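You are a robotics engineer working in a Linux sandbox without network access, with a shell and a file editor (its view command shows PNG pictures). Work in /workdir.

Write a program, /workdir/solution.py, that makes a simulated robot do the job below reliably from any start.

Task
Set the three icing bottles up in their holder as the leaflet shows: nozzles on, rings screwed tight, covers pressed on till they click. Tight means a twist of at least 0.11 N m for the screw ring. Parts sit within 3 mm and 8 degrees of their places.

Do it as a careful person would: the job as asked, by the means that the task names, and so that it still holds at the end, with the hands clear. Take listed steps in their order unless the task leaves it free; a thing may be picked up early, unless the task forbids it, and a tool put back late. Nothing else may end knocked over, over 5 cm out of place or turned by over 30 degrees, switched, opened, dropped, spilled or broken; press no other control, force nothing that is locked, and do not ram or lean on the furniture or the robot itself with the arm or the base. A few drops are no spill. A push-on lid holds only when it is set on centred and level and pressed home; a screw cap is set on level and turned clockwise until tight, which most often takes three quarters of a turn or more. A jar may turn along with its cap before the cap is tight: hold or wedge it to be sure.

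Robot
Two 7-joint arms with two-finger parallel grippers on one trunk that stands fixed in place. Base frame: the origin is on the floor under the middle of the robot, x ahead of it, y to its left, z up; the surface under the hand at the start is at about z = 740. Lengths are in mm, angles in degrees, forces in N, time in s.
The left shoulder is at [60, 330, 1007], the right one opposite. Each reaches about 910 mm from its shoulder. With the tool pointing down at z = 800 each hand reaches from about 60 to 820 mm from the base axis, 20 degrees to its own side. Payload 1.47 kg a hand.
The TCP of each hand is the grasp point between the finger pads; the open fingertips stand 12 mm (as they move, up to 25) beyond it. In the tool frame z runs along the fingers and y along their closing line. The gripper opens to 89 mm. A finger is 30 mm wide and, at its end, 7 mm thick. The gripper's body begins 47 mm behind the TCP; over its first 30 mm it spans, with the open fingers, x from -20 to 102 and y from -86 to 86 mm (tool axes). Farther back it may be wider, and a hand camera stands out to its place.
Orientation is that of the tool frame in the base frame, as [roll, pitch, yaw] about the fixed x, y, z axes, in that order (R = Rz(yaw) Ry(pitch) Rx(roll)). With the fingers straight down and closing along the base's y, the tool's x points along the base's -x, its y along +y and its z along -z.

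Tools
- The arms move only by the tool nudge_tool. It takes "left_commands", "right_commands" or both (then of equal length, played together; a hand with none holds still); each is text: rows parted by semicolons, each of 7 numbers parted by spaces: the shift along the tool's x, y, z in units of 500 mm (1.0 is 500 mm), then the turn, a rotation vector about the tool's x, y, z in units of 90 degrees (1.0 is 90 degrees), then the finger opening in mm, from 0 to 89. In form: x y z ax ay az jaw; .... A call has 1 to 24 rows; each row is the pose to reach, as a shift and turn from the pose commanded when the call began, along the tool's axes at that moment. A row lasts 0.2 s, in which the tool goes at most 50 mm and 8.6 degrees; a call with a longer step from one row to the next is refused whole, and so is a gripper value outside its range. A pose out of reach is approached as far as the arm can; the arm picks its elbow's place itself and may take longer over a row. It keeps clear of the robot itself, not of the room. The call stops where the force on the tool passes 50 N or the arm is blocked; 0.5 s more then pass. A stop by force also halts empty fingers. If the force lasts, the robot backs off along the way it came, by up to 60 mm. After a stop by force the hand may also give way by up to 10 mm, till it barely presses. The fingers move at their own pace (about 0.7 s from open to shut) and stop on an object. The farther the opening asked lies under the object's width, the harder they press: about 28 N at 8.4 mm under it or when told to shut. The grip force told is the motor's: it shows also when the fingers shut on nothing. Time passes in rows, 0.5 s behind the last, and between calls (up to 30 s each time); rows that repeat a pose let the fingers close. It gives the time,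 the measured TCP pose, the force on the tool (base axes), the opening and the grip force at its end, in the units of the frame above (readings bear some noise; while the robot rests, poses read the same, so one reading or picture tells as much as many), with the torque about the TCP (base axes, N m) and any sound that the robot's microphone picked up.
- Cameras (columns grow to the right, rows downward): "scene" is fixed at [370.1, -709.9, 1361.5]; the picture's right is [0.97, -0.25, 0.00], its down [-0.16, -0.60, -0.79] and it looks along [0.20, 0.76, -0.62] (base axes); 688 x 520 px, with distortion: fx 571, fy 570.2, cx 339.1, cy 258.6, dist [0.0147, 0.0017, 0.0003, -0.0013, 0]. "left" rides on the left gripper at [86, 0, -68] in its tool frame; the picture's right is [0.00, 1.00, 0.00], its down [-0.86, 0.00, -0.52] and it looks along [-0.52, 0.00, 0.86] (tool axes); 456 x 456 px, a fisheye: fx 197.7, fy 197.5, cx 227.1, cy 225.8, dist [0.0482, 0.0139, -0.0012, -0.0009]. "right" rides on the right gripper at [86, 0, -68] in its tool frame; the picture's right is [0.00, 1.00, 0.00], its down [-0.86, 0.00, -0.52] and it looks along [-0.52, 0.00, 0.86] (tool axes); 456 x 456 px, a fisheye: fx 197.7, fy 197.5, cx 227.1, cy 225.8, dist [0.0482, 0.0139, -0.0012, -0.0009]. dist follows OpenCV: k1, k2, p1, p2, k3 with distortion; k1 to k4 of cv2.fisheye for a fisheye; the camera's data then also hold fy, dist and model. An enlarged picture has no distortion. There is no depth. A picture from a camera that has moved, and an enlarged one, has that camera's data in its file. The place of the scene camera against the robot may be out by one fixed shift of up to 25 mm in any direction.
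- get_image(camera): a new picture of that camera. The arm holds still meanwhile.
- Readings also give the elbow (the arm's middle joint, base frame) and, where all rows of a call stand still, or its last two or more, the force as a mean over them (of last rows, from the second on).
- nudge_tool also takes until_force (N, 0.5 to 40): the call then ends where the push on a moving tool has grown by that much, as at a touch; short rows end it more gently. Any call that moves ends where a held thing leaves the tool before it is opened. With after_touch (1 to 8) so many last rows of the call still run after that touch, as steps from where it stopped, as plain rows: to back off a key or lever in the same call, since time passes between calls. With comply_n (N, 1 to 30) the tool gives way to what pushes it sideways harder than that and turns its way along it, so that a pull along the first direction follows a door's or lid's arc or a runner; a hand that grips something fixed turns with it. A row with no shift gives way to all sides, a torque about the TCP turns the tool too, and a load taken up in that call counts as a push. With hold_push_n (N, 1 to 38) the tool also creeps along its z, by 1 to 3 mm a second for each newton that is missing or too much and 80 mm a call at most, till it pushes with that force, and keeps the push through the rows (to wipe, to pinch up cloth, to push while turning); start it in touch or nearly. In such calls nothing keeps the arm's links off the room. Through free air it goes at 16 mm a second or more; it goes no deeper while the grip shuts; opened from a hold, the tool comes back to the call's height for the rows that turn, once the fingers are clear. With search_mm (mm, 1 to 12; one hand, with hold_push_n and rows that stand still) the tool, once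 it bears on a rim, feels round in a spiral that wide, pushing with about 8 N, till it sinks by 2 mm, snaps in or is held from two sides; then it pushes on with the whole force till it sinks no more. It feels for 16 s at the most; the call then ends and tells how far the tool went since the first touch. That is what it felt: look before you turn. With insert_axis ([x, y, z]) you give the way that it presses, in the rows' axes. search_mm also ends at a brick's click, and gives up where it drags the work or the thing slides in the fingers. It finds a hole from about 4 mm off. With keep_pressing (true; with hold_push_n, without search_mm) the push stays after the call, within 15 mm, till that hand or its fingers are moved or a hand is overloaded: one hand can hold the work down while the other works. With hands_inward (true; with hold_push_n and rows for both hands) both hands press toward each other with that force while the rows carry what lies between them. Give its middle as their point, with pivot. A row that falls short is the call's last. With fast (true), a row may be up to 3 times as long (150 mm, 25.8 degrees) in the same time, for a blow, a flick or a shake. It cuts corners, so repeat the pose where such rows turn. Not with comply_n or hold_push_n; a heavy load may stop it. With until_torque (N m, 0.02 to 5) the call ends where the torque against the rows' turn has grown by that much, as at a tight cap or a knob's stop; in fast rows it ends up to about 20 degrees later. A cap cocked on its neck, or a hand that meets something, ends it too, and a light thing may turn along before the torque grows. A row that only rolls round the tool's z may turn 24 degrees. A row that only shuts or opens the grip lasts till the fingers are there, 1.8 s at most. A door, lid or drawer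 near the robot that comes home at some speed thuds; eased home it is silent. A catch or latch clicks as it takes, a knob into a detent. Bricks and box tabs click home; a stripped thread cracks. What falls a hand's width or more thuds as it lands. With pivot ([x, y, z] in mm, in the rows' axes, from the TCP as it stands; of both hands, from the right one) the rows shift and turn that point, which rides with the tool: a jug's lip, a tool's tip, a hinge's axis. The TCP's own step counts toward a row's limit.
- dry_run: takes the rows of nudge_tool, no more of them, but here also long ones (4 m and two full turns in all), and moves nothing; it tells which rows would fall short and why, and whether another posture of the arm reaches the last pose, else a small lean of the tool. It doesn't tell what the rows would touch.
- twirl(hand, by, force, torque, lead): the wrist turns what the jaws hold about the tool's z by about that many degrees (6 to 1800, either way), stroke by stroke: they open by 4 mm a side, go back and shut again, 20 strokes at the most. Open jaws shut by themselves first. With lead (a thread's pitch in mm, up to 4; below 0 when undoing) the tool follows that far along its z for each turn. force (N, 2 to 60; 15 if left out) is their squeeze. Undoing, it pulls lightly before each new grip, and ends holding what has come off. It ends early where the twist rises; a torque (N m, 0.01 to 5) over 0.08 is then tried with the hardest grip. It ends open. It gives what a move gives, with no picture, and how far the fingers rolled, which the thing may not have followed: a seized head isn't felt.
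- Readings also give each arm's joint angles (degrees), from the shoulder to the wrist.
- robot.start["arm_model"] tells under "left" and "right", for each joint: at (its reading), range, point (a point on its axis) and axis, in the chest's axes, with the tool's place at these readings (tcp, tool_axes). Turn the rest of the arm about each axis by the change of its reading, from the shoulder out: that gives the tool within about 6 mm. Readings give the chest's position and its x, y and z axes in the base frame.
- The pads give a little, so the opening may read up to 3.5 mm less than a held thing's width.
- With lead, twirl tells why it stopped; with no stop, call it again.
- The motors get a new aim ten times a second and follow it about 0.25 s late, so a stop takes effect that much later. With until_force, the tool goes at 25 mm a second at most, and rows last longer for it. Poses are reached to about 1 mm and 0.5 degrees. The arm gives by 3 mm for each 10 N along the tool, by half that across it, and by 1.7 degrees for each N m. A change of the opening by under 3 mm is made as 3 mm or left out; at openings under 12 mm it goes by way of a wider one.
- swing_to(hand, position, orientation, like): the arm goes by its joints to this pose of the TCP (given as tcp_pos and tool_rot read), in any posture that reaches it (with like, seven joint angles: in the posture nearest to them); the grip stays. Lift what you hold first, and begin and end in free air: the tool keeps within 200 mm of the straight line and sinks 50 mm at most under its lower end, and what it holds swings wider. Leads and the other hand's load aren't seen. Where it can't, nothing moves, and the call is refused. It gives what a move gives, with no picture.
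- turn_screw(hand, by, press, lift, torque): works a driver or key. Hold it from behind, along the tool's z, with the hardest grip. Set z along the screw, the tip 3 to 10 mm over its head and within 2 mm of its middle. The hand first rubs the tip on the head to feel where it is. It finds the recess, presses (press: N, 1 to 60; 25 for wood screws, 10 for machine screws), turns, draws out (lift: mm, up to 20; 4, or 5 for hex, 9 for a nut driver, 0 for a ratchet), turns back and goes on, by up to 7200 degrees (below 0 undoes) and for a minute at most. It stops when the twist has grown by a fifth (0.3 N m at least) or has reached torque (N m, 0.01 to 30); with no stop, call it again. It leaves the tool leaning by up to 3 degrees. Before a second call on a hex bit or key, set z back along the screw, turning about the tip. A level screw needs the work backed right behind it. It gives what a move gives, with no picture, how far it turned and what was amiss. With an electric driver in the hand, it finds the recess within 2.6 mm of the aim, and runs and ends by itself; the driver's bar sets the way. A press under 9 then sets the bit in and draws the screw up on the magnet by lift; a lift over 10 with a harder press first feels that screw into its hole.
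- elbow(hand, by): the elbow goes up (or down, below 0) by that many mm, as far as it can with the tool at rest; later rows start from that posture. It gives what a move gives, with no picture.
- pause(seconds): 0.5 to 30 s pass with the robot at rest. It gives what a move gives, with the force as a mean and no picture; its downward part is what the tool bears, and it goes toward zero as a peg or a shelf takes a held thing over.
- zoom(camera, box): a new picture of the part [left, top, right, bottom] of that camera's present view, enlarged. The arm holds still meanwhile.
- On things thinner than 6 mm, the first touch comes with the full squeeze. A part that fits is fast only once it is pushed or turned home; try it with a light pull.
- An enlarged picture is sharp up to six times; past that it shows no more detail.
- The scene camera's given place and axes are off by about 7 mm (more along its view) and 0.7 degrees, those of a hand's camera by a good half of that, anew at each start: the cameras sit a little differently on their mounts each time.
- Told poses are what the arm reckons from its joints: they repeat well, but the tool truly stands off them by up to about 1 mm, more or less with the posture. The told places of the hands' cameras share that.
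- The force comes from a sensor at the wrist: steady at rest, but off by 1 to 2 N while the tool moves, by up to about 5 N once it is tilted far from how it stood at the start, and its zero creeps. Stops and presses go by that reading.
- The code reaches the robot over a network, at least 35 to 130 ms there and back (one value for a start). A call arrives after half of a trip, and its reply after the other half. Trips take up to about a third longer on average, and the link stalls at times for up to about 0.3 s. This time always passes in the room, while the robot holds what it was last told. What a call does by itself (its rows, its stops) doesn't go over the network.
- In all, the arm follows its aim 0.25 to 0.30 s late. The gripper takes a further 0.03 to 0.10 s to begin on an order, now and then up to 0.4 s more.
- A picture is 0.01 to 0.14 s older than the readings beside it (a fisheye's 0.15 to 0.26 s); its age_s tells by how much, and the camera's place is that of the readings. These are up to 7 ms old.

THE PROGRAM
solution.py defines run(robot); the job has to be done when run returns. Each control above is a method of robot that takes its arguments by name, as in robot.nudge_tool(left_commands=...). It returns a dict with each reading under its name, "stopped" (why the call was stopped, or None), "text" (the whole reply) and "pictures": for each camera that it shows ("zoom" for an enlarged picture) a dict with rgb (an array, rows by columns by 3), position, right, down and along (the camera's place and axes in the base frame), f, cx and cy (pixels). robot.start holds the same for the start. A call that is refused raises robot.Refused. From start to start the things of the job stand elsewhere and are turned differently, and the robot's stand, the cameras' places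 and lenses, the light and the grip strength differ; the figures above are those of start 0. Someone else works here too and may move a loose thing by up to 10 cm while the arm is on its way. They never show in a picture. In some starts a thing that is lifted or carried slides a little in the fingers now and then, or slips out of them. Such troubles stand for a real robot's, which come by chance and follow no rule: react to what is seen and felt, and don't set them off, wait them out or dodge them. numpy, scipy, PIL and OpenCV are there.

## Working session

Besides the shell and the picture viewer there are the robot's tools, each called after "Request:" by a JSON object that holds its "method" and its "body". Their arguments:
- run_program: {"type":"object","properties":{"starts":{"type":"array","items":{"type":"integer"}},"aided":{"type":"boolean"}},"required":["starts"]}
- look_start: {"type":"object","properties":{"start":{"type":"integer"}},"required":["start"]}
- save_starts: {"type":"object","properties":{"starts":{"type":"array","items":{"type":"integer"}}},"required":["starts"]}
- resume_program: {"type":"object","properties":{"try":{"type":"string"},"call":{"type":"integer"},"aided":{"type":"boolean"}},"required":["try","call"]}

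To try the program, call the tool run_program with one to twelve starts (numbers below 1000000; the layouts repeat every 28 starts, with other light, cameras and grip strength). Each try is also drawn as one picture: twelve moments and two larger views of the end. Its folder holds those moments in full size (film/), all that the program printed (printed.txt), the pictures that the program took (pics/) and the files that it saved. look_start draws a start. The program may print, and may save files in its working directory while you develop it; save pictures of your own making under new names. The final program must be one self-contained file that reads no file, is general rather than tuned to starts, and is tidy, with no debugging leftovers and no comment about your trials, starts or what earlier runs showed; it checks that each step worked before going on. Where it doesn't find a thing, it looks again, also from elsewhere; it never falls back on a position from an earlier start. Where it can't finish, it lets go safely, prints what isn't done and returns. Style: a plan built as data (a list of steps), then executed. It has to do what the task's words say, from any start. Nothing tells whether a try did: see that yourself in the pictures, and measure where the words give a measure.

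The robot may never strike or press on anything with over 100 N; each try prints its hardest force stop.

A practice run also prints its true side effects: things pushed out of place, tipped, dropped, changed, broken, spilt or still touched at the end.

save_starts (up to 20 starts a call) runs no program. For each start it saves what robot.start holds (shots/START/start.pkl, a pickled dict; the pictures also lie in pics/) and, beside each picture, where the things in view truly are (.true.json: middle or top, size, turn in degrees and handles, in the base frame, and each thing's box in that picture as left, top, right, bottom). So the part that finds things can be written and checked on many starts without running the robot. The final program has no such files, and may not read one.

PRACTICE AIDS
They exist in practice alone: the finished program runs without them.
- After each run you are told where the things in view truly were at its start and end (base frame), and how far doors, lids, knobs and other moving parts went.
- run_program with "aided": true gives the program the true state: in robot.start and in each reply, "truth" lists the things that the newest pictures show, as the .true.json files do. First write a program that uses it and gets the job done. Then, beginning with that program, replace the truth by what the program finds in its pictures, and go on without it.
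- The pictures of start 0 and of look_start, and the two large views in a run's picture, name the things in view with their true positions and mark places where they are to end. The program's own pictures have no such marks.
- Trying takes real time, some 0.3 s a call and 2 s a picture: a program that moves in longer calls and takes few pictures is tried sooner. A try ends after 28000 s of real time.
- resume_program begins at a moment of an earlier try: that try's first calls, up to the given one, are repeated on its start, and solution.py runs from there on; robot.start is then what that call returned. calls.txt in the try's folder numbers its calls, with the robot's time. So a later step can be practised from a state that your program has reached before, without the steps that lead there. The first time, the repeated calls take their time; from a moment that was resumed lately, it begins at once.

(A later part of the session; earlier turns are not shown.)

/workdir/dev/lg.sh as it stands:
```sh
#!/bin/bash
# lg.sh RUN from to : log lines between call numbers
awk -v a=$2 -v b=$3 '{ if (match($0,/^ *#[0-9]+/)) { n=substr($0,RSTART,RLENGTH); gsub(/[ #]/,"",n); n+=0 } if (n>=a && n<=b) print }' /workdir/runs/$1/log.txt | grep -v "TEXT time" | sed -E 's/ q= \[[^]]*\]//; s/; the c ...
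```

```bash
cd /workdir; python3 dev/rep.py 021 | cut -c1-420
```

```text
##### 021_start26 END calls=734 sim=1062 real=2685
 gaps 0.2 -0.4 0.2 -0.6 1.2 0.0 3.1 0.4 0.5 0.7 -0.3 0.6 -1.2 | costs 3 6 11 8 7 12 7 8 11 11 25 14 | Fside 8
 twist <0/310> .02 .03 .03 .03 .07 <0/310> .25 || <25/100> .01 .00 - .03 .01 - .04 .04 .02 .01 .03 .01 .01 .05 .07 <25/100> .13 .25 || <35/90> .01 .02 - .00 .01 .02 .03 .05 .01 .01 - .03 .00 .03 .00 .04 .08 <35/90> .25
   #90 mount(round nozzle) refit_held() sup=0.33 moved=[0.1, 0.0, -0.4] tool=[0.0, -0.2, 0.4] turn=[-0.4, -0.1, -0.2] err=[0.2, -0.3, -0.6] ttilt=0
   #146 mount(red ring) #146 230.9 nudge l n=2 d=[0.0, 0.0, 0.0] a=[-0.0, -0.0, 0.0] j=0 {'hold_push_n': 8, 'search_mm': 4} p= [653.8, 82.1, 864.1] [-180.0, -13.1, 0.5] F= [-
   #214 screw(red ring) STOP stopped in row 2 (left hand): the torque grew by the amount asked; the commanded pose is n 
   #409 screw(blue ring) STOP stopped in row 4 (left hand): the torque grew by the amount asked; the commanded pose is n 
   #629 screw(green ring) STOP stopped in row 6 (left hand): the torque grew by the amount asked; the commanded pose is n 
##### 021_start27 END calls=451 sim=705 real=1707
 gaps -0.3 -0.6 19.5 -0.2 1.8 -0.2 -0.0 0.8 1.0 0.4 -0.6 0.1 | costs 4 3 5 6 5 7 8 6 9 21 12 11 | Fside 7
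 twist <0/320> .02 .02 .02 .03 .09 <0/320> .17 || <0/310> .00 .02 .03 .02 .14 <0/310> .19 || <0/310> .01 .02 .03 .00 .11 <0/310> .21
 weak ['#63 refind round nozzle 0.34']
   #76 mount(green bottle) #76 136.3 nudge l n=2 d=[0.0, 0.0, -0.0] a=[0.0, -0.0, 0.0] j=0 {'hold_push_n': 8, 'search_mm': 4} p= [456.1, 50.2, 813.7] [180.0, -0.4, -59.8] F= [-0
   #361 mount(red cover) -> low_way(red cover) None
   #362 mount(red cover) REFUSED swing_to it found no way there; nothing moved {'hand': 'right', 'position': [608.2224137469667, -34.47213336286173, 1021.8936717277958], 'orie
   #362 mount(red cover) REFUSED swing_to it found no way there; nothing moved {'hand': 'right', 'position': [672.6112068734833, -109.58606668143086, 991.1968358638978], 'orie
   #362 mount(red cover) REFUSED swing_to it found no way there; nothing moved {'hand': 'right', 'position': [704.8056034367416, -147.14303334071542, 975.8484179319489], 'orie
   #363 mount(red cover) REFUSED swing_to it found no way there; nothing moved {'hand': 'right', 'position': [672.6112068734833, -109.58606668143086, 991.1968358638978], 'orie
   #364 mount(red cover) REFUSED swing_to it found no way there; nothing moved {'hand': 'right', 'position': [608.2224137469667, -34.47213336286173, 1021.8936717277958], 'orie
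   #364 mount(red cover) REFUSED swing_to it found no way there; nothing moved {'hand': 'right', 'position': [653.0112068734834, -88.33606668143086, 999.3468358638979], 'orien
##### 021_start28 END calls=449 sim=682 real=1650
 gaps 0.6 0.1 0.5 -0.1 0.7 -0.2 0.5 0.3 0.4 0.3 -0.8 -1.4 | costs 5 5 3 5 5 8 6 6 5 10 14 10 | Fside 8
 twist <0/320> .01 - .01 .01 .10 <0/320> .17 || <0/320> .00 .03 .01 .03 .09 <0/320> .18 || <0/320> .00 .02 .01 .01 .13 <0/320> .18
 weak ['#64 refind round nozzle 0.34', '#64 refind green ring 0.35', '#82 refind round nozzle 0.34', '#100 refind star nozzle 0.31']
##### 021_start54 END calls=758 sim=1092 real=2887
 gaps 0.1 -0.5 0.3 -0.6 0.2 0.7 2.5 0.6 2.5 0.4 1.4 -1.9 | costs 3 6 11 8 7 12 7 8 11 11 24 14 | Fside 9
 twist <0/310> .01 .02 .00 .01 .10 <0/310> .24 || <25/100> .00 - .01 .01 .02 .00 .00 .02 .02 .03 .03 .03 .01 .03 .06 .10 <25/100> .25 || <35/90> - .02 .00 .00 .01 .01 - .01 .02 .05 .00 .02 .01 .02 .01 .06 <35/90> .25
 weak ['#80 refind round nozzle 0.33', '#82 refind round nozzle 0.36', '#667 sits blue cover False 0.26']
   #144 mount(red ring) #144 226.4 nudge l n=2 d=[0.0, 0.0, 0.0] a=[0.0, 0.0, 0.0] j=0 {'hold_push_n': 8, 'search_mm': 4} p= [654.8, 81.3, 864.1] [179.4, -12.8, 1.0] F= [-1.8
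   #237 screw(blue ring) high by -1.6
   #406 screw(blue ring) STOP stopped in row 6 (left hand): the torque grew by the amount asked; the commanded pose is n 
   #424 mount(green ring) #424 654.1 nudge l n=2 d=[0.0, 0.0, 0.0] a=[-0.0, 0.0, 0.0] j=0 {'hold_push_n': 8, 'search_mm': 4} p= [820.5, 95.0, 863.2] [-179.5, -36.5, -15.0] F= [
   #619 screw(green ring) STOP stopped in row 6 (left hand): the torque grew by the amount asked; the commanded pose is n 
   #667 TROUBLE mount(blue cover):  insert() the blue cover is not seen in its seat 
##### 021_start57 END calls=637 sim=982 real=2293
 gaps 0.7 1.0 0.1 -0.5 -2.1 -0.8 1.5 -0.2 4.3 1.4 -0.8 0.9 -0.3 0.5 -0.7 | costs 8 4 8 6 16 6 10 6 14 11 11 15 | Fside 7
 twist <0/320> .02 .02 .02 .01 .10 <0/320> .15 || <0/310> .02 .02 .00 .03 .08 <0/310> .18 || <0/310> .01 .00 .00 .02 .10 <0/310> .17
 weak ['#28 refind round nozzle 0.34', '#98 refind round nozzle 0.37', '#116 refind star nozzle 0.36', '#133 refind round nozzle 0.33', '#151 refind star nozzle 0.28']
   #95 mount(blue bottle) REFUSED swing_to it found no way there; nothing moved {'hand': 'right', 'position': [566.6954742630891, 87.1375649032363, 939.5238095238095], 'orienta
   #143 mount(round nozzle) refit_held() sup=0.25 moved=[-1.8, -0.5, -1.7] tool=[-1.5, 0.2, 1.7] turn=[0.8, -1.1, 0.0] err=[0.8, -0.1, -2.3] ttilt=0
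   #161 mount(star nozzle) refit_held() sup=0.52 moved=[3.3, -0.4, 2.0] tool=[2.7, 0.3, -2.8] turn=[-0.2, 0.0, -0.3] err=[3.1, 0.1, 1.0] ttilt=62
   #166 TROUBLE mount(star nozzle):  refind(star nozzle) the star nozzle is not where it was 0.2
   #554 mount(blue cover) REFUSED swing_to it found no way there; nothing moved {'hand': 'right', 'position': [270.332, -539.976, 1010.0], 'orientation': [180.0, 0.0, -45.0], '
##### 021_start58 END calls=815 sim=1378 real=3343
 gaps 0.3 -0.0 -0.5 -0.6 -1.1 0.2 1.1 1.1 0.7 5.2 -1.0 | costs 5 5 5 5 15 6 10* 7 7 6 12 15 | Fside 9
 twist <0/310> .02 .01 .01 .01 .07 <0/310> .17 || <0/320> .00 .00 - .03 .05 .06 <0/320> .18
 weak ['#109 refind round nozzle 0.35', '#127 refind round nozzle 0.35', '#178 refind round nozzle 0.37']
   #37 mount(red bottle) STOP stopped in row 5 (left hand): the held thing left the tool; the commanded pose is now the  
   #37 TROUBLE mount(red bottle):  carry(35.0) the red bottle is not in the fingers as it should be 
   #142 TROUBLE mount(round nozzle):  refind(round nozzle) the round nozzle is not where it was 0.06
   #261 take_stock() track_down(grass nozzle)
   #261 take_stock() -> perches(grass nozzle) False mounted=False like=0.11 tilt=False
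   #261 TROUBLE mount(grass nozzle):  mount(grass nozzle) the grass nozzle was not found 
   #294 take_stock() track_down(grass nozzle)
   #294 take_stock() -> perches(grass nozzle) False mounted=False like=0.18 tilt=False err=[68.4, -372.9, -37.4] ttilt=0
   #297 TROUBLE mount(grass nozzle):  refind(grass nozzle) the grass nozzle is not where it was 0.18
   #330 take_stock() track_down(grass nozzle)
   #330 take_stock() -> perches(grass nozzle) False mounted=False like=0.09 tilt=False
   #330 TROUBLE mount(grass nozzle):  mount(grass nozzle) the grass nozzle was not found 
   #363 take_stock() track_down(grass nozzle)
   #363 take_stock() -> perches(grass nozzle) False mounted=False like=0.13 tilt=False
   #363 TROUBLE mount(grass nozzle):  mount(grass nozzle) the grass nozzle was not found 
   #396 take_stock() track_down(grass nozzle)
   #396 take_stock() -> perches(grass nozzle) False mounted=False like=0.19 tilt=False
   #396 TROUBLE mount(grass nozzle):  mount(grass nozzle) the grass nozzle was not found 
   #429 take_stock() track_down(grass nozzle)
   #429 take_stock() -> perches(grass nozzle) False mounted=False like=0.12 tilt=False
   #429 TROUBLE mount(grass nozzle):  mount(grass nozzle) the grass nozzle was not found 
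   #462 take_stock() track_down(grass nozzle)
   #462 take_stock() -> perches(grass nozzle) False mounted=False like=0.15 tilt=False
   #462 TROUBLE mount(grass nozzle):  mount(grass nozzle) the grass nozzle was not found 
   #495 take_stock() track_down(grass nozzle)
   #495 take_stock() -> perches(grass nozzle) False mounted=False like=0.12 tilt=False
   #502 TROUBLE mount(red ring):  take(red ring) the red ring is not in the fingers as it should be 
   #537 take_stock() track_down(grass nozzle)
   #537 take_stock() -> perches(grass nozzle) False mounted=False like=0.2 tilt=False
   #713 mount(red cover) #713 1209.6 nudge r n=2 d=[0.0, 0.0, 0.0] a=[0.0, 0.0, 0.0] j=0 {'hold_push_n': 8, 'search_mm': 4} p= [600.7, 97.8, 858.4] [-5.6, -85.0, 169.1] F= [-1
   #726 mount(blue cover) high by 6.4
   #726 TROUBLE mount(blue cover):  take(blue cover) the fingers met something over the blue cover 
   #760 take_stock() track_down(grass nozzle)
   #760 take_stock() -> perches(grass nozzle) False mounted=False like=0.19 tilt=False
   #814 inspect() track_down(grass nozzle)
   #814 inspect() -> perches(grass nozzle) False mounted=False like=0.19 tilt=False
##### 021_start59 END calls=598 sim=958 real=2259
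 gaps 0.5 0.1 0.6 1.4 -0.3 0.7 -0.6 0.7 0.8 0.7 -0.1 -0.5 -0.2 4.9 | costs 4 3 11 5 8 8 12 8 5 12 11 11 | Fside 9
 twist <0/310> .01 .01 .02 .02 .08 <0/310> .15 || <0/310> .00 .01 .01 - .10 <0/320> .22 || <0/320> .02 .02 .00 - .08 <0/320> .22
 weak ['#134 refind round nozzle 0.33', '#547 refind green cover 0.34']
   #196 mount(red ring) refit_held() sup=0.59 moved=[-4.6, 3.9, 1.9] tool=[1.4, 0.5, -0.1] turn=[0.1, -36.2, -0.0] err=[0.0, -1.2, 0.2] ttilt=36
   #238 take_stock() track_down(red ring)
   #238 take_stock() -> perches(red ring) False mounted=False like=0.12 tilt=False
   #397 mount(green ring) refit_held() sup=0.58 moved=[-0.1, -0.3, 3.8] tool=[-0.3, 0.1, -3.8] turn=[0.1, 0.3, -0.0] err=[-0.2, 0.8, -0.3] ttilt=0
   #455 mount(red cover) -> pushing(red cover) right cost=20 lean=12 shift=[-64.5, 111.7, 0.0]
   #555 mount(green cover) refit_held() sup=0.54 moved=[-4.8, -1.2, 4.9] tool=[4.3, -0.1, -5.5] turn=[0.0, 0.3, 0.1] err=[-2.2, 0.4, 2.3] ttilt=0
   #558 mount(green cover) #558 914.7 nudge l n=2 d=[0.0, -0.0, 0.0] a=[-0.0, 0.0, -0.0] j=0 {'hold_push_n': 8, 'search_mm': 4} p= [572.9, -128.6, 863.3] [179.5, -85.0, 14.9] F=
##### 021_start60 END calls=821 sim=1301 real=3137
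 gaps -0.1 -0.5 -0.3 -0.3 1.4 -1.9 1.7 0.1 1.8 0.9 0.5 4.2 1.6 | costs 3 5 7 9 7 17 9 8 8 11 12 | Fside 7
 twist <0/320> - .03 .02 .00 .09 <0/310> .19 || <0/320> .02 .01 .02 .03 .07 <0/320> .19 || <0/310> .01 .02 .02 - .09 <0/310> .16
 weak ['#63 refind round nozzle 0.3', '#130 refind grass nozzle 0.3']
   #258 mount(blue ring) -> pushing(blue ring) right cost=14 lean=24 shift=[-44.5, 77.1, 0.0]
   #263 TROUBLE mount(blue ring):  refind(blue ring) the blue ring is not where it was 0.03
   #500 mount(blue cover) #500 785.0 nudge r n=2 d=[-0.0, -0.0, 0.0] a=[-0.0, -0.0, 0.0] j=0 {'hold_push_n': 8, 'search_mm': 4} p= [649.2, 6.4, 869.7] [177.4, -84.7, -13.1] F= 
   #556 take_stock() track_down(green cover)
   #556 take_stock() -> perches(green cover) False mounted=False like=0.47 tilt=False
   #556 TROUBLE mount(green cover):  pushing(green cover) no arm can bring the green cover to its place 0.07
   #556 mount(green cover) TROUBLE in pushing(green cover) no arm can bring the green cover to its place 0.07
   #556 TROUBLE mount(green cover):  shove(green cover) no arm can bring the green cover to its place 
   #589 TROUBLE mount(green cover):  pushing(green cover) no arm can bring the green cover to its place 0.52
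   #589 mount(green cover) TROUBLE in pushing(green cover) no arm can bring the green cover to its place 0.52
   #589 TROUBLE mount(green cover):  shove(green cover) no arm can bring the green cover to its place 
   #622 TROUBLE mount(green cover):  pushing(green cover) no arm can bring the green cover to its place 0.54
   #622 mount(green cover) TROUBLE in pushing(green cover) no arm can bring the green cover to its place 0.54
   #622 TROUBLE mount(green cover):  shove(green cover) no arm can bring the green cover to its place 
   #655 TROUBLE mount(green cover):  pushing(green cover) no arm can bring the green cover to its place 0.58
   #655 mount(green cover) TROUBLE in pushing(green cover) no arm can bring the green cover to its place 0.58
   #655 TROUBLE mount(green cover):  shove(green cover) no arm can bring the green cover to its place 
   #688 TROUBLE mount(green cover):  pushing(green cover) no arm can bring the green cover to its place 0.53
   #688 mount(green cover) TROUBLE in pushing(green cover) no arm can bring the green cover to its place 0.53
   #688 TROUBLE mount(green cover):  shove(green cover) no arm can bring the green cover to its place 
   #721 TROUBLE mount(green cover):  pushing(green cover) no arm can bring the green cover to its place 0.58
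   #721 mount(green cover) TROUBLE in pushing(green cover) no arm can bring the green cover to its place 0.58
   #721 TROUBLE mount(green cover):  shove(green cover) no arm can bring the green cover to its place 
   #754 TROUBLE mount(green cover):  pushing(green cover) no arm can bring the green cover to its place 0.49
   #754 mount(green cover) TROUBLE in pushing(green cover) no arm can bring the green cover to its place 0.49
   #754 TROUBLE mount(green cover):  shove(green cover) no arm can bring the green cover to its place 
##### 021_start61 END calls=567 sim=929 real=2208
 gaps 1.4 0.2 -0.6 0.0 1.5 0.8 1.5 1.1 0.8 -0.8 -0.3 0.8 0.5 -0.7 | costs 3 5 3 5 9 5 6 6 6 11 37 14* 11 | Fside 8
 twist <0/310> .03 .02 .01 .02 .12 <0/320> .13 .20 || <0/310> .02 .01 .03 .02 .13 <0/320> .21 || <0/320> .00 .01 .03 .03 .08 <0/320> .17
 weak ['#29 refind round nozzle 0.36', '#82 refind round nozzle 0.37', '#128 refind round nozzle 0.35', '#130 refind round nozzle 0.34']
   #80 mount(round nozzle) -> pushing(round nozzle) left cost=23 lean=0 shift=[-165.2, -196.9, 0.0]
   #473 take_stock() track_down(blue cover)
   #473 take_stock() -> perches(blue cover) False mounted=False like=0.38 tilt=False
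   #526 mount(green cover) refit_held() sup=0.41 moved=[0.6, 0.8, -3.6] tool=[3.6, -0.0, 0.9] turn=[-0.0, 4.3, 0.3] err=[0.2, 0.6, -1.5] ttilt=4
##### 021_start62 END calls=697 sim=1172 real=2917
 gaps 0.5 0.4 -0.2 0.4 -0.4 0.5 0.8 1.1 6.2 -0.6 -0.1 -0.7 | costs 3 4 5 5 7 7 9 12 5* 10 | Fside 6
 twist <0/310> .01 .02 .02 .02 .12 <0/310> .23 || <0/320> .01 .02 .02 .01 .12 <0/320> .18
 weak ['#81 refind round nozzle 0.37', '#83 refind round nozzle 0.31', '#470 refind round nozzle 0.33']
   #129 take_stock() track_down(round nozzle)
   #129 take_stock() -> perches(round nozzle) False mounted=False like=0.16 tilt=False
   #129 TROUBLE mount(round nozzle):  mount(round nozzle) the round nozzle was not found 
   #162 take_stock() track_down(round nozzle)
   #162 take_stock() -> perches(round nozzle) False mounted=False like=0.16 tilt=False
   #162 TROUBLE mount(round nozzle):  mount(round nozzle) the round nozzle was not found 
   #195 take_stock() track_down(round nozzle)
   #195 take_stock() -> perches(round nozzle) False mounted=False like=0.14 tilt=False
   #195 TROUBLE mount(round nozzle):  mount(round nozzle) the round nozzle was not found 
   #228 take_stock() track_down(round nozzle)
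   #228 take_stock() -> perches(round nozzle) False mounted=False like=0.15 tilt=False
   #228 TROUBLE mount(round nozzle):  mount(round nozzle) the round nozzle was not found 
   #261 take_stock() track_down(round nozzle)
   #261 take_stock() -> perches(round nozzle) False mounted=False like=0.12 tilt=False
   #261 TROUBLE mount(round nozzle):  mount(round nozzle) the round nozzle was not found 
   #294 take_stock() track_down(round nozzle)
   #294 take_stock() -> perches(round nozzle) False mounted=False like=0.16 tilt=False
   #294 TROUBLE mount(round nozzle):  mount(round nozzle) the round nozzle was not found 
   #327 take_stock() track_down(round nozzle)
   #327 take_stock() -> perches(round nozzle) False mounted=False like=0.17 tilt=False
   #327 TROUBLE mount(round nozzle):  mount(round nozzle) the round nozzle was not found 
   #360 take_stock() track_down(round nozzle)
   #360 take_stock() -> perches(round nozzle) False mounted=False like=0.16 tilt=False
   #495 mount(green ring) STOP stopped in row 9 (left hand): the held thing left the tool; the commanded pose is now the  
   #495 TROUBLE mount(green ring):  carry(20) the green ring is not in the fingers as it should be 
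   #530 take_stock() track_down(round nozzle)
   #530 take_stock() -> perches(round nozzle) False mounted=False like=0.13 tilt=False
   #543 mount(green ring) refit_held() sup=0.46 moved=[-3.4, -1.2, -1.3] tool=[2.3, -0.2, -2.7] turn=[0.1, 1.4, -0.2] err=[-2.9, -0.7, -1.8] ttilt=1
   #546 mount(green ring) #546 918.1 nudge l n=2 d=[0.0, -0.0, 0.0] a=[0.0, 0.0, -0.0] j=0 {'hold_push_n': 8, 'search_mm': 4} p= [579.2, -139.1, 858.6] [176.4, 74.5, -168.4] F=
   #546 mount(green ring) STOP stopped in row 2 (left hand): it sank and bears again, or is held from two sides; the comm 
   #653 mount(green cover) refit_held() sup=0.39 moved=[-2.5, -0.2, -3.7] tool=[3.8, 0.6, 0.1] turn=[0.0, 5.9, -0.3] err=[1.1, 1.1, -0.1] ttilt=5
   #696 inspect() track_down(round nozzle)
   #696 inspect() -> perches(round nozzle) False mounted=False like=0.13 tilt=False
##### 021_start63 END calls=571 sim=885 real=2160
 gaps 0.0 -0.5 0.1 -0.0 -2.9 1.3 0.3 0.4 1.1 0.9 -0.8 2.7 2.3 -0.9 -0.9 1.3 | costs 3 5 5 6 21 7 7 6 8 25* 10 11 11 | Fside 7
 twist <0/310> .04 .04 .03 - .07 <0/310> .17 || <0/320> .02 .03 .03 .02 .11 <0/320> .16 || <0/310> .02 .04 .03 - .06 <0/310> .25
 weak ['#46 refind round nozzle 0.35', '#80 refind round nozzle 0.35', '#82 refind round nozzle 0.37', '#98 refind star nozzle 0.36']
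   #113 TROUBLE mount(star nozzle):  refind(star nozzle) the star nozzle is not where it was 0.26
   #385 screw(green ring) STOP stopped in row 2 (left hand): the torque grew by the amount asked; the commanded pose is n 
##### 021_start64 END calls=612 sim=952 real=2232
 gaps 0.0 -0.4 0.6 -0.2 -0.4 0.6 0.8 0.4 1.0 0.3 4.1 4.1 -1.2 -0.8 | costs 5 7* 9 5 8 9 5 7 25 18 11 11 11 | Fside 7
 twist <0/310> .01 .02 .02 - .10 <0/310> .16 || <0/320> .02 .01 .04 .02 .09 <0/320> .15 || <0/310> .01 .00 .01 - .08 <0/310> .16
 weak ['#90 refind round nozzle 0.37', '#144 refind round nozzle 0.33']
   #53 mount(blue bottle) STOP stopped in row 4 (right hand): the held thing left the tool; the commanded pose is now the 
   #53 TROUBLE mount(blue bottle):  carry(20) the blue bottle is not in the fingers as it should be 
   #100 mount(blue bottle) refit_held() sup=0.56 moved=[-0.5, -1.8, -5.8] tool=[1.5, 0.5, 1.9] turn=[0.0, 4.6, -0.1] err=[-0.7, -0.9, -0.1] ttilt=86
   #217 screw(red ring) high by -1.6
   #380 mount(green ring) -> pushing(green ring) right cost=12 lean=0 shift=[119.2, -21.0, 0.0]
   #440 mount(green ring) #440 697.9 nudge l n=2 d=[0.0, 0.0, 0.0] a=[0.0, -0.0, -0.0] j=0 {'hold_push_n': 8, 'search_mm': 4} p= [659.2, -183.0, 849.9] [-178.1, -84.3, 0.2] F= 
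   #526 mount(red cover) #526 842.5 nudge r n=2 d=[0.0, -0.0, 0.0] a=[-0.0, 0.0, 0.0] j=0 {'hold_push_n': 8, 'search_mm': 4} p= [663.8, -7.5, 864.7] [-173.1, -84.0, -36.1] F= 
```

```bash
cd /workdir && dev/lg.sh 021_start54 592 625 250; echo; dev/lg.sh 021_start26 622 633 250
```

```text
    #592 880.2 nudge l n=1 d=[4.4,0.2,-5.5] a=[-0.0,0.0,-0.0] j=0  p= [820.6,99.1,854.8] [179.5,-35.8,-59.5] F= [0.8,-1.7,4.0] T= [0.04,-0.12,0.02] w= 38.0 27.7  
    #593 881.0 nudge l n=1 d=[2.5,-0.4,-1.6] a=[0.0,0.1,-0.2] j=0  p= [820.6,99.0,854.8] [179.5,-35.7,-59.4] F= [0.6,-1.2,2.5] T= [0.11,-0.16,0.03] w= 38.0 27.9  
    #594 881.8 nudge l n=1 d=[1.8,-0.4,-0.9] a=[-0.0,0.2,-0.1] j=0  p= [821.4,99.4,855.0] [178.9,-35.7,-59.1] F= [-0.6,-0.2,2.2] T= [0.17,-0.1,0.06] w= 38.0 27.7  
    #595 883.4 nudge l n=1 d=[1.5,0.5,-0.9] a=[0.4,0.2,0.2] j=0  p= [821.0,97.6,855.7] [179.5,-35.7,-59.4] F= [-0.7,0.4,-0.5] T= [0.18,-0.02,0.06] w= 38.0 28.0  
    #596 885.2 nudge l n=1 d=[0.0,0.0,-0.0] a=[0.0,-0.0,0.0] j=52  p= [821.2,97.8,855.8] [179.5,-35.8,-59.2] F= [-0.7,-0.9,0.0] T= [0.13,-0.02,0.06] w= 52.0 0.0  
  -> stroke(green ring,15) torque 0.014
  #597 888.4 nudge l n=13 d=[1.8,1.2,1.3] a=[52.6,0.6,-73.0] j=52  p= [820.4,95.2,855.2] [179.6,-35.6,30.9] F= [-2.0,1.0,-0.7] T= [-0.07,-0.27,-0.18] w= 52.0 0.1  
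  #598 889.1 nudge l n=1 d=[-0.7,-0.6,-1.0] a=[-0.2,-0.4,0.6] j=52  p= [819.3,95.0,855.0] [179.2,-35.3,30.5] F= [-2.0,1.0,-0.1] T= [-0.1,-0.25,-0.18] w= 52.0 0.1  
    #599 890.1 nudge l n=1 d=[0.0,-0.0,0.0] a=[-0.0,0.0,0.0] j=0  p= [819.6,95.3,857.0] [179.6,-35.1,30.3] F= [-1.4,1.3,1.7] T= [-0.08,-0.24,-0.19] w= 37.6 27.5  
    #600 890.9 nudge l n=1 d=[-4.5,-0.1,6.6] a=[-0.0,0.0,-0.0] j=0  p= [819.7,95.0,856.9] [179.7,-35.2,30.3] F= [-3.9,2.4,9.7] T= [0.05,0.01,-0.18] w= 37.6 27.8  
    #601 891.7 nudge l n=1 d=[-1.8,-0.6,2.5] a=[-0.1,-0.1,-0.0] j=0  p= [819.7,95.1,856.8] [179.6,-35.4,30.3] F= [-3.9,1.8,12.4] T= [0.12,0.01,-0.14] w= 37.6 28.0  
    #602 895.7 nudge l n=13 d=[2.7,-3.1,1.9] a=[-52.1,-0.5,73.4] j=0 {'until_torque': 0.25} p= [822.1,98.2,856.4] [179.5,-36.2,-59.5] F= [-2.6,-1.4,12.2] T= [0.13,0.14,0.11] w= 37.6 28.2  
    #603 896.5 nudge l n=1 d=[4.7,0.3,-6.2] a=[-0.0,0.0,-0.0] j=0  p= [821.3,98.6,856.6] [179.6,-36.1,-59.7] F= [0.9,-1.6,3.8] T= [0.1,-0.09,0.05] w= 37.6 27.8  
    #604 897.4 nudge l n=1 d=[2.5,-0.6,-1.4] a=[0.0,0.1,-0.2] j=0  p= [821.6,98.5,856.6] [179.4,-36.0,-59.6] F= [-0.7,-0.9,2.8] T= [0.08,-0.14,0.08] w= 37.6 28.6  
    #605 898.2 nudge l n=1 d=[1.8,-0.3,-1.2] a=[0.2,0.2,-0.1] j=0  p= [822.3,98.6,856.7] [179.2,-35.8,-59.5] F= [-1.1,-0.8,0.9] T= [0.06,-0.03,0.05] w= 37.6 28.0  
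    #606 899.2 nudge l n=1 d=[0.0,0.0,0.0] a=[-0.0,0.0,-0.0] j=52  p= [822.3,98.6,856.5] [179.2,-35.8,-59.5] F= [-0.7,-0.6,-0.1] T= [0.08,-0.01,0.05] w= 52.0 0.1  
  -> stroke(green ring,15) torque 0.063
  #607 900.7 nudge l n=4 d=[66.9,1.3,-92.7] a=[-0.0,0.0,-0.0] j=52  p= [821.9,98.1,971.7] [179.2,-35.7,-59.5] F= [-0.9,-0.9,0.2] T= [0.13,-0.03,0.06] w= 52.0 0.1  
  -> sweep(green ring) left cost=11 lean=35 angle=90
  reach(green ring,34.3) 
    #608 904.3 swing l to=[819.2,94.7,970.7] like=[26,67,-6,23,-24,70,59]  p= [818.3,95.4,969.5] [179.9,-34.8,29.9] F= [-1.9,1.1,-0.3] T= [-0.11,-0.25,-0.18] w= 52.0 0.1  
    #609 905.5 nudge l n=3 d=[-33.3,0.9,48.8] a=[0.2,0.2,-0.1] j=34  p= [818.9,95.1,910.8] [179.9,-34.8,30.3] F= [-1.9,0.8,-0.3] T= [-0.08,-0.25,-0.15] w= 34.0 0.1  
    #610 look l r=43 px=0.19 age=0.233
    -> refind(green ring) like=0.66 moved=[0.5,0.1,0.0] err=[-0.0,-0.3,-1.0] ttilt=0
    #611 906.5 nudge l n=1 d=[0.3,0.6,0.6] a=[-0.1,0.2,0.2] j=34  p= [820.0,95.3,910.6] [-179.7,-35.2,29.5] F= [-2.0,0.9,-0.4] T= [-0.08,-0.28,-0.16] w= 34.0 0.0  
    #612 908.9 nudge l n=9 d=[-22.9,0.4,31.6] a=[-0.0,-0.2,-0.4] j=34 {'until_force': 6} p= [819.2,94.3,871.4] [-179.7,-35.2,30.0] F= [-1.9,1.0,0.0] T= [-0.1,-0.24,-0.16] w= 34.0 0.1  
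  -> reach(green ring,34.3) high by -0.2
    #613 909.9 nudge l n=1 d=[0.0,0.0,0.0] a=[-0.0,-0.0,-0.0] j=0  p= [819.4,94.3,872.0] [179.9,-34.9,30.3] F= [-2.4,1.4,1.2] T= [-0.08,-0.28,-0.16] w= 27.6 27.6  
    #614 910.7 nudge l n=1 d=[-5.7,-0.1,8.2] a=[0.0,-0.0,0.0] j=0  p= [819.8,93.9,871.8] [179.8,-35.5,30.4] F= [-5.2,2.7,10.1] T= [0.11,-0.11,-0.12] w= 27.6 27.7  
    #615 911.5 nudge l n=1 d=[-6.1,-1.0,7.9] a=[0.0,-0.6,0.1] j=0  p= [820.7,93.3,871.9] [179.6,-35.5,30.4] F= [-6.9,3.2,19.8] T= [0.19,-0.12,-0.09] w= 27.6 27.6  
    #616 912.3 nudge l n=1 d=[-4.3,-2.1,4.4] a=[0.2,-0.6,0.1] j=0  p= [820.2,93.5,871.7] [179.2,-35.4,30.5] F= [-6.0,2.4,23.7] T= [0.06,-0.23,-0.14] w= 27.6 27.6  
    #617 913.1 nudge l n=1 d=[-2.6,-1.5,2.6] a=[0.6,-0.5,0.2] j=0  p= [820.2,93.8,871.4] [179.4,-34.9,30.5] F= [-4.7,2.9,26.7] T= [0.08,-0.23,-0.18] w= 27.6 28.0  
    #618 913.9 nudge l n=1 d=[-1.5,-1.2,1.1] a=[0.4,-0.0,0.2] j=0  p= [819.5,93.9,871.5] [179.3,-35.2,30.7] F= [-1.9,1.4,27.3] T= [0.02,-0.31,-0.19] w= 27.6 27.6  
    #619 916.7 nudge l n=6 d=[0.5,-3.0,0.3] a=[-23.1,-0.4,32.7] j=0 {'until_torque': 0.25} p= [819.4,95.8,871.5] [179.5,-34.9,-0.2] F= [-2.5,0.2,2.3] T= [0.01,-0.24,-0.04] w= 27.6 27.8 STOP row 6 (left hand): the torque grew by the amount asked
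    #620 918.3 nudge l n=1 d=[0.9,0.1,-1.4] a=[0.0,0.0,-0.0] j=0  p= [819.8,96.5,872.0] [179.4,-34.8,-0.1] F= [-3.0,-0.3,-1.2] T= [-0.09,-0.14,-0.04] w= 27.6 27.8  
    #621 920.0 nudge l n=1 d=[0.0,0.0,0.0] a=[0.0,0.0,-0.0] j=34  p= [819.8,96.4,872.1] [179.4,-34.8,-0.1] F= [-2.2,0.2,0.0] T= [-0.01,-0.24,-0.03] w= 34.4 0.0  
  -> stroke(green ring,30,40) torque 0.250
  #622 922.0 nudge l n=3 d=[56.4,0.8,-81.1] a=[0.0,0.0,-0.0] j=34  p= [818.9,96.6,969.6] [179.4,-34.8,-0.1] F= [-2.3,0.1,0.0] T= [0.0,-0.25,-0.03] w= 34.4 0.0  
== mount(red cover) [call 622,t=922]
  -> route(red cover) right cost=11 lean=0 direct=True
  take(red cover) 
    reach(red cover,47.4) 
      park() 
        #623 926.3 swing l to=[270.2,539.9,1010.0] like=[-45,-36,0,142,0,74,0]  p= [270.6,539.7,1010.2] [180.0,0.2,44.8] F= [-0.4,0.5,-0.5] T= [-0.07,-0.04,0.0] w= 34.4 0.0  
      #624 928.9 swing r to=[543.3,28.7,966.5] like=[37,26,0,82,0,72,70]  p= [544.2,29.8,966.7] [179.9,0.0,-33.6] F= [0.1,0.2,0.6] T= [-0.04,0.0,0.0] w= 88.8 0.2  
      #625 look r r=150 px=0.75 age=0.214
      -> refind(red cover) like=0.61 moved=[0.6,1.0,0.0] err=[0.7,0.9,-0.6] ttilt=96

    #622 911.8 nudge l n=9 d=[-22.0,-1.0,32.1] a=[0.2,0.2,0.2] j=34 {'until_force': 6} p= [817.0,94.3,871.2] [-179.8,-35.2,29.9] F= [0.0,0.1,0.4] T= [-0.02,-0.01,-0.05] w= 34.0 0.0  
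  -> reach(green ring,34.3) high by -0.4
    #623 912.8 nudge l n=1 d=[0.0,-0.0,-0.0] a=[0.0,0.0,-0.0] j=0  p= [817.3,94.2,872.3] [180.0,-35.3,30.0] F= [-0.1,-0.3,1.3] T= [-0.08,-0.08,-0.08] w= 27.3 26.3  
    #624 913.6 nudge l n=1 d=[-5.8,0.0,8.1] a=[-0.0,0.0,-0.0] j=0  p= [818.2,94.3,872.3] [179.9,-35.6,30.1] F= [-2.5,0.6,10.7] T= [0.11,0.11,-0.03] w= 27.3 25.6  
    #625 914.4 nudge l n=1 d=[-6.7,-0.6,7.5] a=[0.0,-0.3,0.1] j=0  p= [818.4,93.7,872.1] [179.6,-35.7,30.2] F= [-3.4,1.6,19.7] T= [0.08,0.01,-0.04] w= 27.5 25.8  
    #626 915.2 nudge l n=1 d=[-4.4,-1.4,4.5] a=[0.3,-0.4,0.2] j=0  p= [817.6,93.9,871.5] [179.3,-35.6,30.3] F= [-2.0,2.3,25.1] T= [0.13,0.05,-0.04] w= 27.5 25.7  
    #627 916.0 nudge l n=1 d=[-1.8,-0.8,2.3] a=[0.5,-0.3,0.2] j=0  p= [817.7,93.8,871.4] [179.7,-35.7,30.0] F= [-2.3,1.5,26.7] T= [0.1,-0.03,-0.04] w= 27.5 25.9  
    #628 916.9 nudge l n=1 d=[-1.4,-0.8,1.4] a=[0.3,-0.4,-0.0] j=0  p= [817.9,93.8,871.3] [-180.0,-35.2,30.0] F= [-1.4,0.8,27.9] T= [0.12,-0.06,-0.05] w= 27.5 25.3  
    #629 919.7 nudge l n=6 d=[0.3,-2.4,0.2] a=[-23.1,0.0,32.7] j=0 {'until_torque': 0.25} p= [817.8,96.2,871.3] [179.7,-35.0,-0.4] F= [-1.1,0.0,2.5] T= [0.01,0.07,-0.05] w= 27.3 25.8 STOP row 6 (left hand): the torque grew by the amount asked
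    #630 920.6 nudge l n=1 d=[0.9,0.0,-1.4] a=[0.0,-0.0,-0.0] j=0  p= [817.6,96.3,871.3] [179.8,-35.0,-0.4] F= [-0.4,-0.5,-0.5] T= [0.01,0.05,-0.02] w= 27.3 26.6  
    #631 921.6 nudge l n=1 d=[0.0,-0.0,-0.0] a=[-0.0,-0.0,-0.0] j=34  p= [818.2,96.4,871.8] [179.8,-34.9,-0.4] F= [-0.1,0.2,-0.2] T= [-0.03,-0.04,-0.05] w= 34.3 0.1  
  -> stroke(green ring,30,40) torque 0.250
  #632 922.8 nudge l n=3 d=[56.6,0.3,-81.2] a=[0.0,-0.0,0.0] j=34  p= [817.8,96.7,969.8] [179.9,-34.8,-0.4] F= [0.2,0.2,-0.4] T= [-0.04,-0.01,-0.04] w= 34.3 0.0  
== mount(red cover) [call 632,t=923]
  -> route(red cover) right cost=11 lean=0 direct=True
  take(red cover) 
    reach(red cover,47.4) 
      park() 
        #633 926.2 swing l to=[270.0,540.0,1010.0] like=[-45,-36,0,142,0,74,0]  p= [269.4,540.0,1010.0] [179.8,-0.2,44.8] F= [0.1,0.3,0.0] T= [-0.06,0.04,-0.01] w= 34.3 0.1  
```

```bash
cd /workdir && dev/lg.sh 021_start27 52 82 210 | grep -v "look\b" | cut -c1-200; echo ----; dev/lg.sh 021_start58 495 503 200;  echo ----; dev/lg.sh 021_start58 718 727 200
```

```text
  -> take(blue bottle) err=[1.0,-1.4,-0.0] ttilt=0 tilt=0.2 corr=[1.4,-1.3,-0.8]
  insert() 
    carry(35.0) 
      -> low_way(blue bottle) [825,855,855,855]
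      #53 85.9 nudge l n=1 d=[0.0,-0.1,-18.1] a=[0.0,-0.0,-0.0] j=0  p= [408.4,185.4,824.9] [-179.6,-0.1,-44.9] F= [0.0,-0.1,-1.4] T= [0.01,0.01,-0.01] w= 43.9 28.3  
      #54 88.5 nudge l n=10 d=[207.8,34.4,-29.9] a=[0.1,0.2,15.0] j=0  p= [531.0,14.5,854.2] [-179.9,-0.5,-59.9] F= [-0.2,-0.2,-1.3] T= [0.02,-0.02,0.0] w= 43.9 27.9  
      -> arm_clear(blue bottle) True
      #55 89.4 nudge l n=1 d=[0.2,0.0,6.3] a=[0.4,-0.3,0.0] j=0  p= [531.4,14.5,848.5] [-179.3,0.1,-59.8] F= [-0.1,0.2,-1.6] T= [-0.03,-0.01,-0.01] w= 43.9 27.5  
    -> refit_held() sup=0.59 moved=[-0.2,1.3,-0.9] tool=[-1.2,-0.4,0.9] turn=[-0.0,-0.0,0.0] err=[0.5,-0.4,-0.3] ttilt=0
    -> refind(wooden holder) like=0.54 moved=[0.2,0.0,0.0] err=[0.7,-0.0,0.0] ttilt=0
      #57 90.7 nudge l n=1 d=[1.4,0.6,-0.4] a=[-0.2,0.3,-0.0] j=0  p= [532.0,13.4,849.3] [-179.9,-0.5,-59.8] F= [0.1,-0.2,-1.2] T= [0.01,0.02,0.01] w= 43.9 27.3  
      #58 95.0 nudge l n=17 d=[-0.2,0.6,39.5] a=[0.4,-0.3,0.0] j=0 {'until_force': 4} p= [532.3,13.3,813.2] [-179.4,0.0,-59.8] F= [0.1,-0.2,-0.1] T= [-0.02,0.06,0.0] w= 43.9 27.2 STOP row 17 (left han
    -> lower(35.0) gap -0.6
    -> settle(-0.6376513699216275) True
    release() 
      #59 96.1 nudge l n=1 d=[-0.0,0.0,0.0] a=[0.0,-0.0,0.0] j=58  p= [532.3,13.3,813.2] [-179.4,0.0,-59.8] F= [0.2,0.2,0.0] T= [-0.03,0.01,0.0] w= 58.1 0.0  
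      #60 97.7 nudge l n=4 d=[-0.0,-1.3,-126.5] a=[0.0,-0.0,0.0] j=58  p= [531.1,12.4,940.0] [-179.4,-0.1,-59.8] F= [0.2,-0.1,-0.2] T= [0.01,0.03,-0.01] w= 58.1 0.0  
    -> sits(blue bottle) True like=0.57 off=[0.5,-0.4,0.0] err=[0.2,-1.4,0.0] ttilt=0
== mount(green bottle) [call 61,t=98]
  -> route(green bottle) left cost=5 lean=0 direct=True
  take(green bottle) 
    reach(green bottle,58.0) 
      #62 100.7 swing l to=[724.5,241.9,939.5] like=[8,45,0,57,0,79,-52]  p= [725.1,242.1,939.9] [179.7,-0.2,-59.9] F= [0.1,-0.2,-0.1] T= [0.03,0.02,0.0] w= 58.1 0.0  
      -> refind(round nozzle) like=0.34 moved=[0.2,0.3,0.0] err=[0.5,0.5,0.0] ttilt=0
      -> refind(star nozzle) like=0.42 moved=[0.2,0.8,0.0] err=[1.1,0.3,-0.5] ttilt=0
      -> refind(green bottle) like=0.56 moved=[0.1,0.3,0.0] err=[0.6,-0.8,0.0] ttilt=0
      #64 102.2 nudge l n=3 d=[-0.6,0.0,65.4] a=[0.3,-0.2,0.1] j=58  p= [724.3,242.3,874.5] [-179.7,0.3,-59.9] F= [-0.1,0.2,0.0] T= [-0.03,0.0,0.0] w= 58.1 0.0  
      -> refind(green bottle) like=0.55 moved=[0.2,-1.0,0.0] err=[0.8,-1.8,0.0] ttilt=0
      #66 103.3 nudge l n=1 d=[1.2,0.1,0.0] a=[-0.3,0.3,0.1] j=58  p= [724.4,241.2,873.8] [-179.8,-0.2,-60.4] F= [0.0,-0.2,-0.1] T= [0.03,0.01,0.0] w= 58.1 0.1  
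      #67 106.7 nudge l n=14 d=[-0.1,-0.1,66.8] a=[-0.2,-0.2,-0.4] j=58 {'until_force': 6} p= [724.7,241.5,807.3] [179.8,-0.2,-59.9] F= [0.3,0.1,0.0] T= [0.0,0.05,-0.01] w= 58.1 0.0  
    -> reach(green bottle,58.0) high by 0.3
    #68 108.3 nudge l n=1 d=[0.0,0.0,0.0] a=[-0.0,-0.0,-0.0] j=0  p= [724.8,241.2,807.7] [179.8,0.2,-59.9] F= [0.1,0.1,0.1] T= [0.01,0.05,-0.01] w= 43.9 27.7  
  -> take(green bottle) err=[0.8,-1.8,0.0] ttilt=0 tilt=0.2 corr=[1.9,-1.4,-0.6]
  insert() 
    carry(35.0) 
      -> low_way(green bottle) [826,863,863,856,856,856]
      #70 109.6 nudge l n=1 d=[-0.1,0.1,-18.1] a=[-0.0,-0.0,-0.0] j=0  p= [724.3,241.3,825.3] [179.8,0.2,-59.9] F= [0.3,-0.1,-1.6] T= [0.01,0.06,-0.01] w= 43.9 27.5  
      #71 113.2 nudge l n=15 d=[29.0,327.7,-29.4] a=[-0.0,0.2,0.0] j=0  p= [456.5,51.7,856.4] [179.8,0.2,-59.8] F= [0.4,0.1,-1.4] T= [-0.02,0.07,-0.01] w= 43.9 28.1  
      -> arm_clear(green bottle) True
      #72 114.1 nudge l n=1 d=[-0.6,0.8,7.7] a=[-0.0,0.2,0.1] j=0  p= [454.9,51.6,848.5] [179.8,-0.3,-59.9] F= [0.3,-0.3,-1.2] T= [0.04,0.05,-0.01] w= 43.9 27.8  
    -> refit_held() sup=0.59 moved=[-0.6,0.6,-0.6] tool=[-0.6,0.2,0.6] turn=[-0.1,-0.2,-0.0] err=[0.5,-1.1,-0.8] ttilt=0
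    -> refind(wooden holder) like=0.57 moved=[-0.4,-2.4,0.0] err=[0.3,-2.4,0.0] ttilt=0
      #74 115.4 nudge l n=1 d=[2.1,0.1,-0.7] a=[0.1,-0.1,0.0] j=0  p= [456.0,49.5,849.5] [179.8,-0.3,-59.9] F= [0.4,0.0,-1.6] T= [0.01,0.07,-0.01] w= 43.9 28.5  
      #75 117.8 nudge l n=17 d=[-0.4,-0.2,39.2] a=[0.1,-0.1,0.0] j=0 {'until_force': 4} p= [455.9,50.0,833.8] [179.8,-0.3,-59.9] F= [0.4,0.0,-1.6] T= [0.0,0.06,-0.01] w= 43.9 28.3 STOP row 9 (left han
    -> lower(35.0) gap 19.5
      #76 136.3 nudge l n=2 d=[0.0,0.0,-0.0] a=[0.0,-0.0,0.0] j=0 {'hold_push_n': 8,'search_mm': 4} p= [456.1,50.2,813.7] [180.0,-0.4,-59.8] F= [-0.2,-1.9,6.6] T= [-0.01,0.15,-0.05] w= 43.9 27.3  
    -> settle(19.549691099994334) True
    release() 
      #77 137.2 nudge l n=1 d=[0.2,0.2,-5.1] a=[0.0,-0.0,-0.0] j=0  p= [455.5,52.8,814.0] [179.9,-0.2,-59.9] F= [1.0,-0.8,-1.8] T= [-0.02,0.04,-0.01] w= 43.9 27.7  
      #78 138.3 nudge l n=1 d=[0.0,-0.0,0.0] a=[-0.0,0.0,0.0] j=58  p= [455.5,52.6,815.0] [180.0,-0.2,-59.9] F= [0.1,-0.2,-0.2] T= [0.03,0.02,-0.01] w= 58.1 0.0  
      #79 139.8 nudge l n=4 d=[0.4,0.0,-124.6] a=[0.0,0.0,-0.0] j=58  p= [455.9,53.2,939.7] [180.0,-0.3,-59.9] F= [0.2,0.0,0.1] T= [0.01,0.03,0.0] w= 58.1 0.0  
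    -> sits(green bottle) True like=0.53 off=[-0.2,3.1,0.0] err=[0.3,-0.8,0.0] ttilt=0
== mount(round nozzle) [call 80,t=140]
  -> route(round nozzle) left cost=6 lean=0 direct=True
  take(round nozzle) 
    reach(round nozzle,35.5) 
      #81 143.3 swing l to=[700.5,141.5,939.5] like=[16,44,0,58,0,78,-29]  p= [700.8,141.5,939.9] [-179.9,0.0,-44.9] F= [0.2,-0.1,0.0] T= [0.03,0.04,0.0] w= 58.1 0.0  
      -> refind(round nozzle) like=0.4 moved=[0.5,-0.4,0.0] err=[1.0,0.1,0.0] ttilt=0
      -> refind(star nozzle) like=0.41 moved=[-0.0,-0.6,0.0] err=[1.1,-0.4,-0.5] ttilt=0
      -> refind(grass nozzle) like=0.66 moved=[0.4,-0.2,0.0] err=[0.1,-0.0,0.2] ttilt=0
----
    #495 look r r=140 px=0.88 age=0.243
    -> perches(round nozzle) True mounted=True like=0.51 tilt=0.0 err=[0.9,-0.2,0.0] ttilt=0
    -> perches(star nozzle) True mounted=True like=0.48 tilt=0.0 err=[0.2,0.4,-0.5] ttilt=0
    -> perches(green bottle) True mounted=True like=0.55 tilt=0.0 err=[0.9,0.4,0.0] ttilt=0
    track_down(grass nozzle) 
      -> perches(grass nozzle) False mounted=False like=0.12 tilt=False 
  -> survey() 
      wooden holder ([608.0,10.4,755.0],0) m=False err=[1.0,0.4,0.0] ttilt=0
      red bottle ([606.8,94.9,797.0],0) m=True err=[0.8,-0.1,0.0] ttilt=0
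      round nozzle ([606.8,94.9,856.0],0) m=True err=[0.8,-0.1,0.0] ttilt=0
      red ring ([496.1,-239.2,752.5],0) m=False err=[0.1,-0.2,-0.5] ttilt=0
      red cover ([495.3,-119.8,755.4],96) m=False err=[0.3,0.2,-0.6] ttilt=96
      blue bottle ([608.2,10.6,797.0],0) m=True err=[1.2,0.6,0.0] ttilt=0
      star nozzle ([608.2,10.6,856.5],0) m=True err=[0.2,0.6,-0.5] ttilt=0
      blue ring ([468.7,41.8,752.5],0) m=False err=[0.7,-0.2,-0.5] ttilt=0
      blue cover ([709.1,-82.0,755.4],96) m=False err=[1.1,0.0,-0.6] ttilt=96
      green bottle ([610.0,-74.6,797.0],0) m=True err=[1.0,0.4,0.0] ttilt=0
      grass nozzle None m=False 
      green ring ([409.2,-110.5,752.5],0) m=False err=[0.2,0.5,-0.5] ttilt=0
      green cover ([702.1,-208.9,755.4],96) m=False err=[0.1,0.1,-0.6] ttilt=96
== mount(red ring) [call 495,t=806]
  -> route(red ring) right cost=7 lean=12 direct=True
  take(red ring) 
    reach(red ring,52.0) 
      #496 837.6 swing r to=[495.7,-239.5,969.1] like=[11,-12,0,133,5,48,-23]  p= [495.8,-239.2,968.9] [179.9,-11.8,30.2] F= [0.3,0.4,-0.1] T= [-0.05,0.02,-0.03] w= 35.5 0.0  
      #497 look r r=150 px=0.72 age=0.235
      -> refind(red ring) like=0.5 moved=[-0.4,-0.1,0.0] err=[-0.3,-0.3,-0.5] ttilt=0
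      -> refind(red cover) like=0.6 moved=[-0.8,0.2,0.0] err=[-0.4,0.4,-0.6] ttilt=96
      #498 839.5 nudge r n=5 d=[-35.0,-0.2,164.0] a=[0.1,0.2,0.2] j=52  p= [495.6,-239.3,801.5] [-179.7,-12.1,29.5] F= [0.5,0.7,0.1] T= [-0.09,0.05,-0.03] w= 51.6 0.1  
      #499 look r r=43 px=0.19 age=0.22
      -> refind(red ring) like=0.56 moved=[2.1,-0.2,0.0] err=[-43.2,2.4,-0.5] ttilt=0
      #500 840.5 nudge r n=1 d=[1.1,1.3,0.6] a=[-0.2,-0.1,-0.5] j=52  p= [497.2,-240.1,801.2] [179.5,-12.1,30.2] F= [0.1,0.3,-0.2] T= [-0.04,-0.01,-0.03] w= 51.6 0.1  
      #501 842.5 nudge r n=7 d=[-6.3,-0.4,30.6] a=[0.5,-0.1,0.2] j=52 {'until_force': 6} p= [497.4,-239.1,769.9] [-179.7,-12.1,30.1] F= [0.3,0.4,-0.3] T= [-0.05,0.02,-0.02] w= 51.6 0.1  
    -> reach(red ring,52.0) high by -0.1
    #502 843.7 nudge r n=1 d=[-0.0,0.0,0.0] a=[0.0,-0.0,-0.0] j=0  p= [497.3,-239.3,769.8] [-179.7,-12.1,30.1] F= [0.4,0.2,0.0] T= [-0.03,0.04,-0.02] w= 0.0 19.5  
    TROUBLE in take(red ring) the red ring is not in the fingers as it should be 
  TROUBLE in mount(red ring) the red ring is not in the fingers as it should be 
== take_stock() [call 502,t=844]
  let_go() 
    #503 844.8 nudge r n=1 d=[-0.0,0.0,0.0] a=[0.0,-0.0,-0.0] j=14  p= [497.3,-239.3,769.8] [-179.7,-12.1,30.1] F= [0.3,0.5,-0.2] T= [-0.07,0.02,-0.02] w= 13.9 0.0  
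  survey() 
----
      #718 1214.0 nudge r n=1 d=[0.0,0.0,-0.0] a=[-0.0,0.0,-0.0] j=47  p= [600.9,98.1,858.9] [-1.2,-84.6,165.2] F= [-0.3,1.7,0.0] T= [0.05,-0.01,-0.26] w= 47.2 0.1  
      #719 1215.7 nudge r n=5 d=[172.6,-0.3,16.3] a=[0.0,0.0,0.0] j=47  p= [600.8,97.8,1032.1] [-0.4,-84.8,164.4] F= [-0.5,1.6,-0.2] T= [0.04,-0.03,-0.24] w= 47.2 0.1  
    #720 look r r=67 px=0.40 age=0.237
== mount(blue cover) [call 720,t=1216]
  ODD blue cover upright
  take(blue cover) 
    reach(blue cover,47.4) 
      #721 1219.9 swing r to=[704.5,-91.0,980.4] like=[14,27,0,88,39,47,107]  p= [704.5,-90.7,980.7] [-179.8,36.2,-115.8] F= [0.3,0.9,-0.5] T= [-0.06,0.0,-0.03] w= 47.2 0.0  
      #722 look r r=150 px=1.87 age=0.217
      -> refind(blue cover) like=0.57 moved=[-1.0,-0.4,0.0] err=[-0.1,-0.5,-0.6] ttilt=96
      #723 1221.8 nudge r n=5 d=[100.1,1.0,135.0] a=[-0.3,0.2,-0.1] j=47  p= [703.7,-91.8,813.4] [179.8,35.7,-115.9] F= [0.7,0.9,0.0] T= [-0.08,0.06,0.0] w= 47.2 0.1  
      #724 look r r=47 px=0.21 age=0.222
      -> refind(blue cover) like=0.6 moved=[-0.1,2.5,0.0] err=[-0.4,2.1,-0.6] ttilt=96
      #725 1222.8 nudge r n=1 d=[-1.6,1.6,2.0] a=[0.2,-0.3,-0.0] j=47  p= [702.7,-89.7,811.4] [179.7,36.1,-116.1] F= [0.4,0.9,-0.5] T= [-0.06,0.02,-0.02] w= 47.2 0.1  
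      #726 1225.3 nudge r n=8 d=[21.5,-0.3,31.2] a=[0.2,0.1,-0.2] j=47 {'until_force': 6} p= [703.9,-88.5,779.9] [-179.9,36.1,-115.7] F= [0.2,0.8,-0.5] T= [-0.04,0.0,-0.03] w= 47.2 0.2 STOP row 8 (rig
    -> reach(blue cover,47.4) high by 6.4
    TROUBLE in take(blue cover) the fingers met something over the blue cover 
  TROUBLE in mount(blue cover) the fingers met something over the blue cover 
== take_stock() [call 726,t=1225]
  let_go() 
  survey() 
    #727 1227.2 nudge r n=6 d=[-118.1,-0.3,-162.0] a=[0.0,0.0,0.0] j=47  p= [702.2,-89.0,980.1] [-179.8,36.1,-115.8] F= [0.5,1.0,-1.0] T= [-0.03,0.01,-0.01] w= 47.2 0.0  
```

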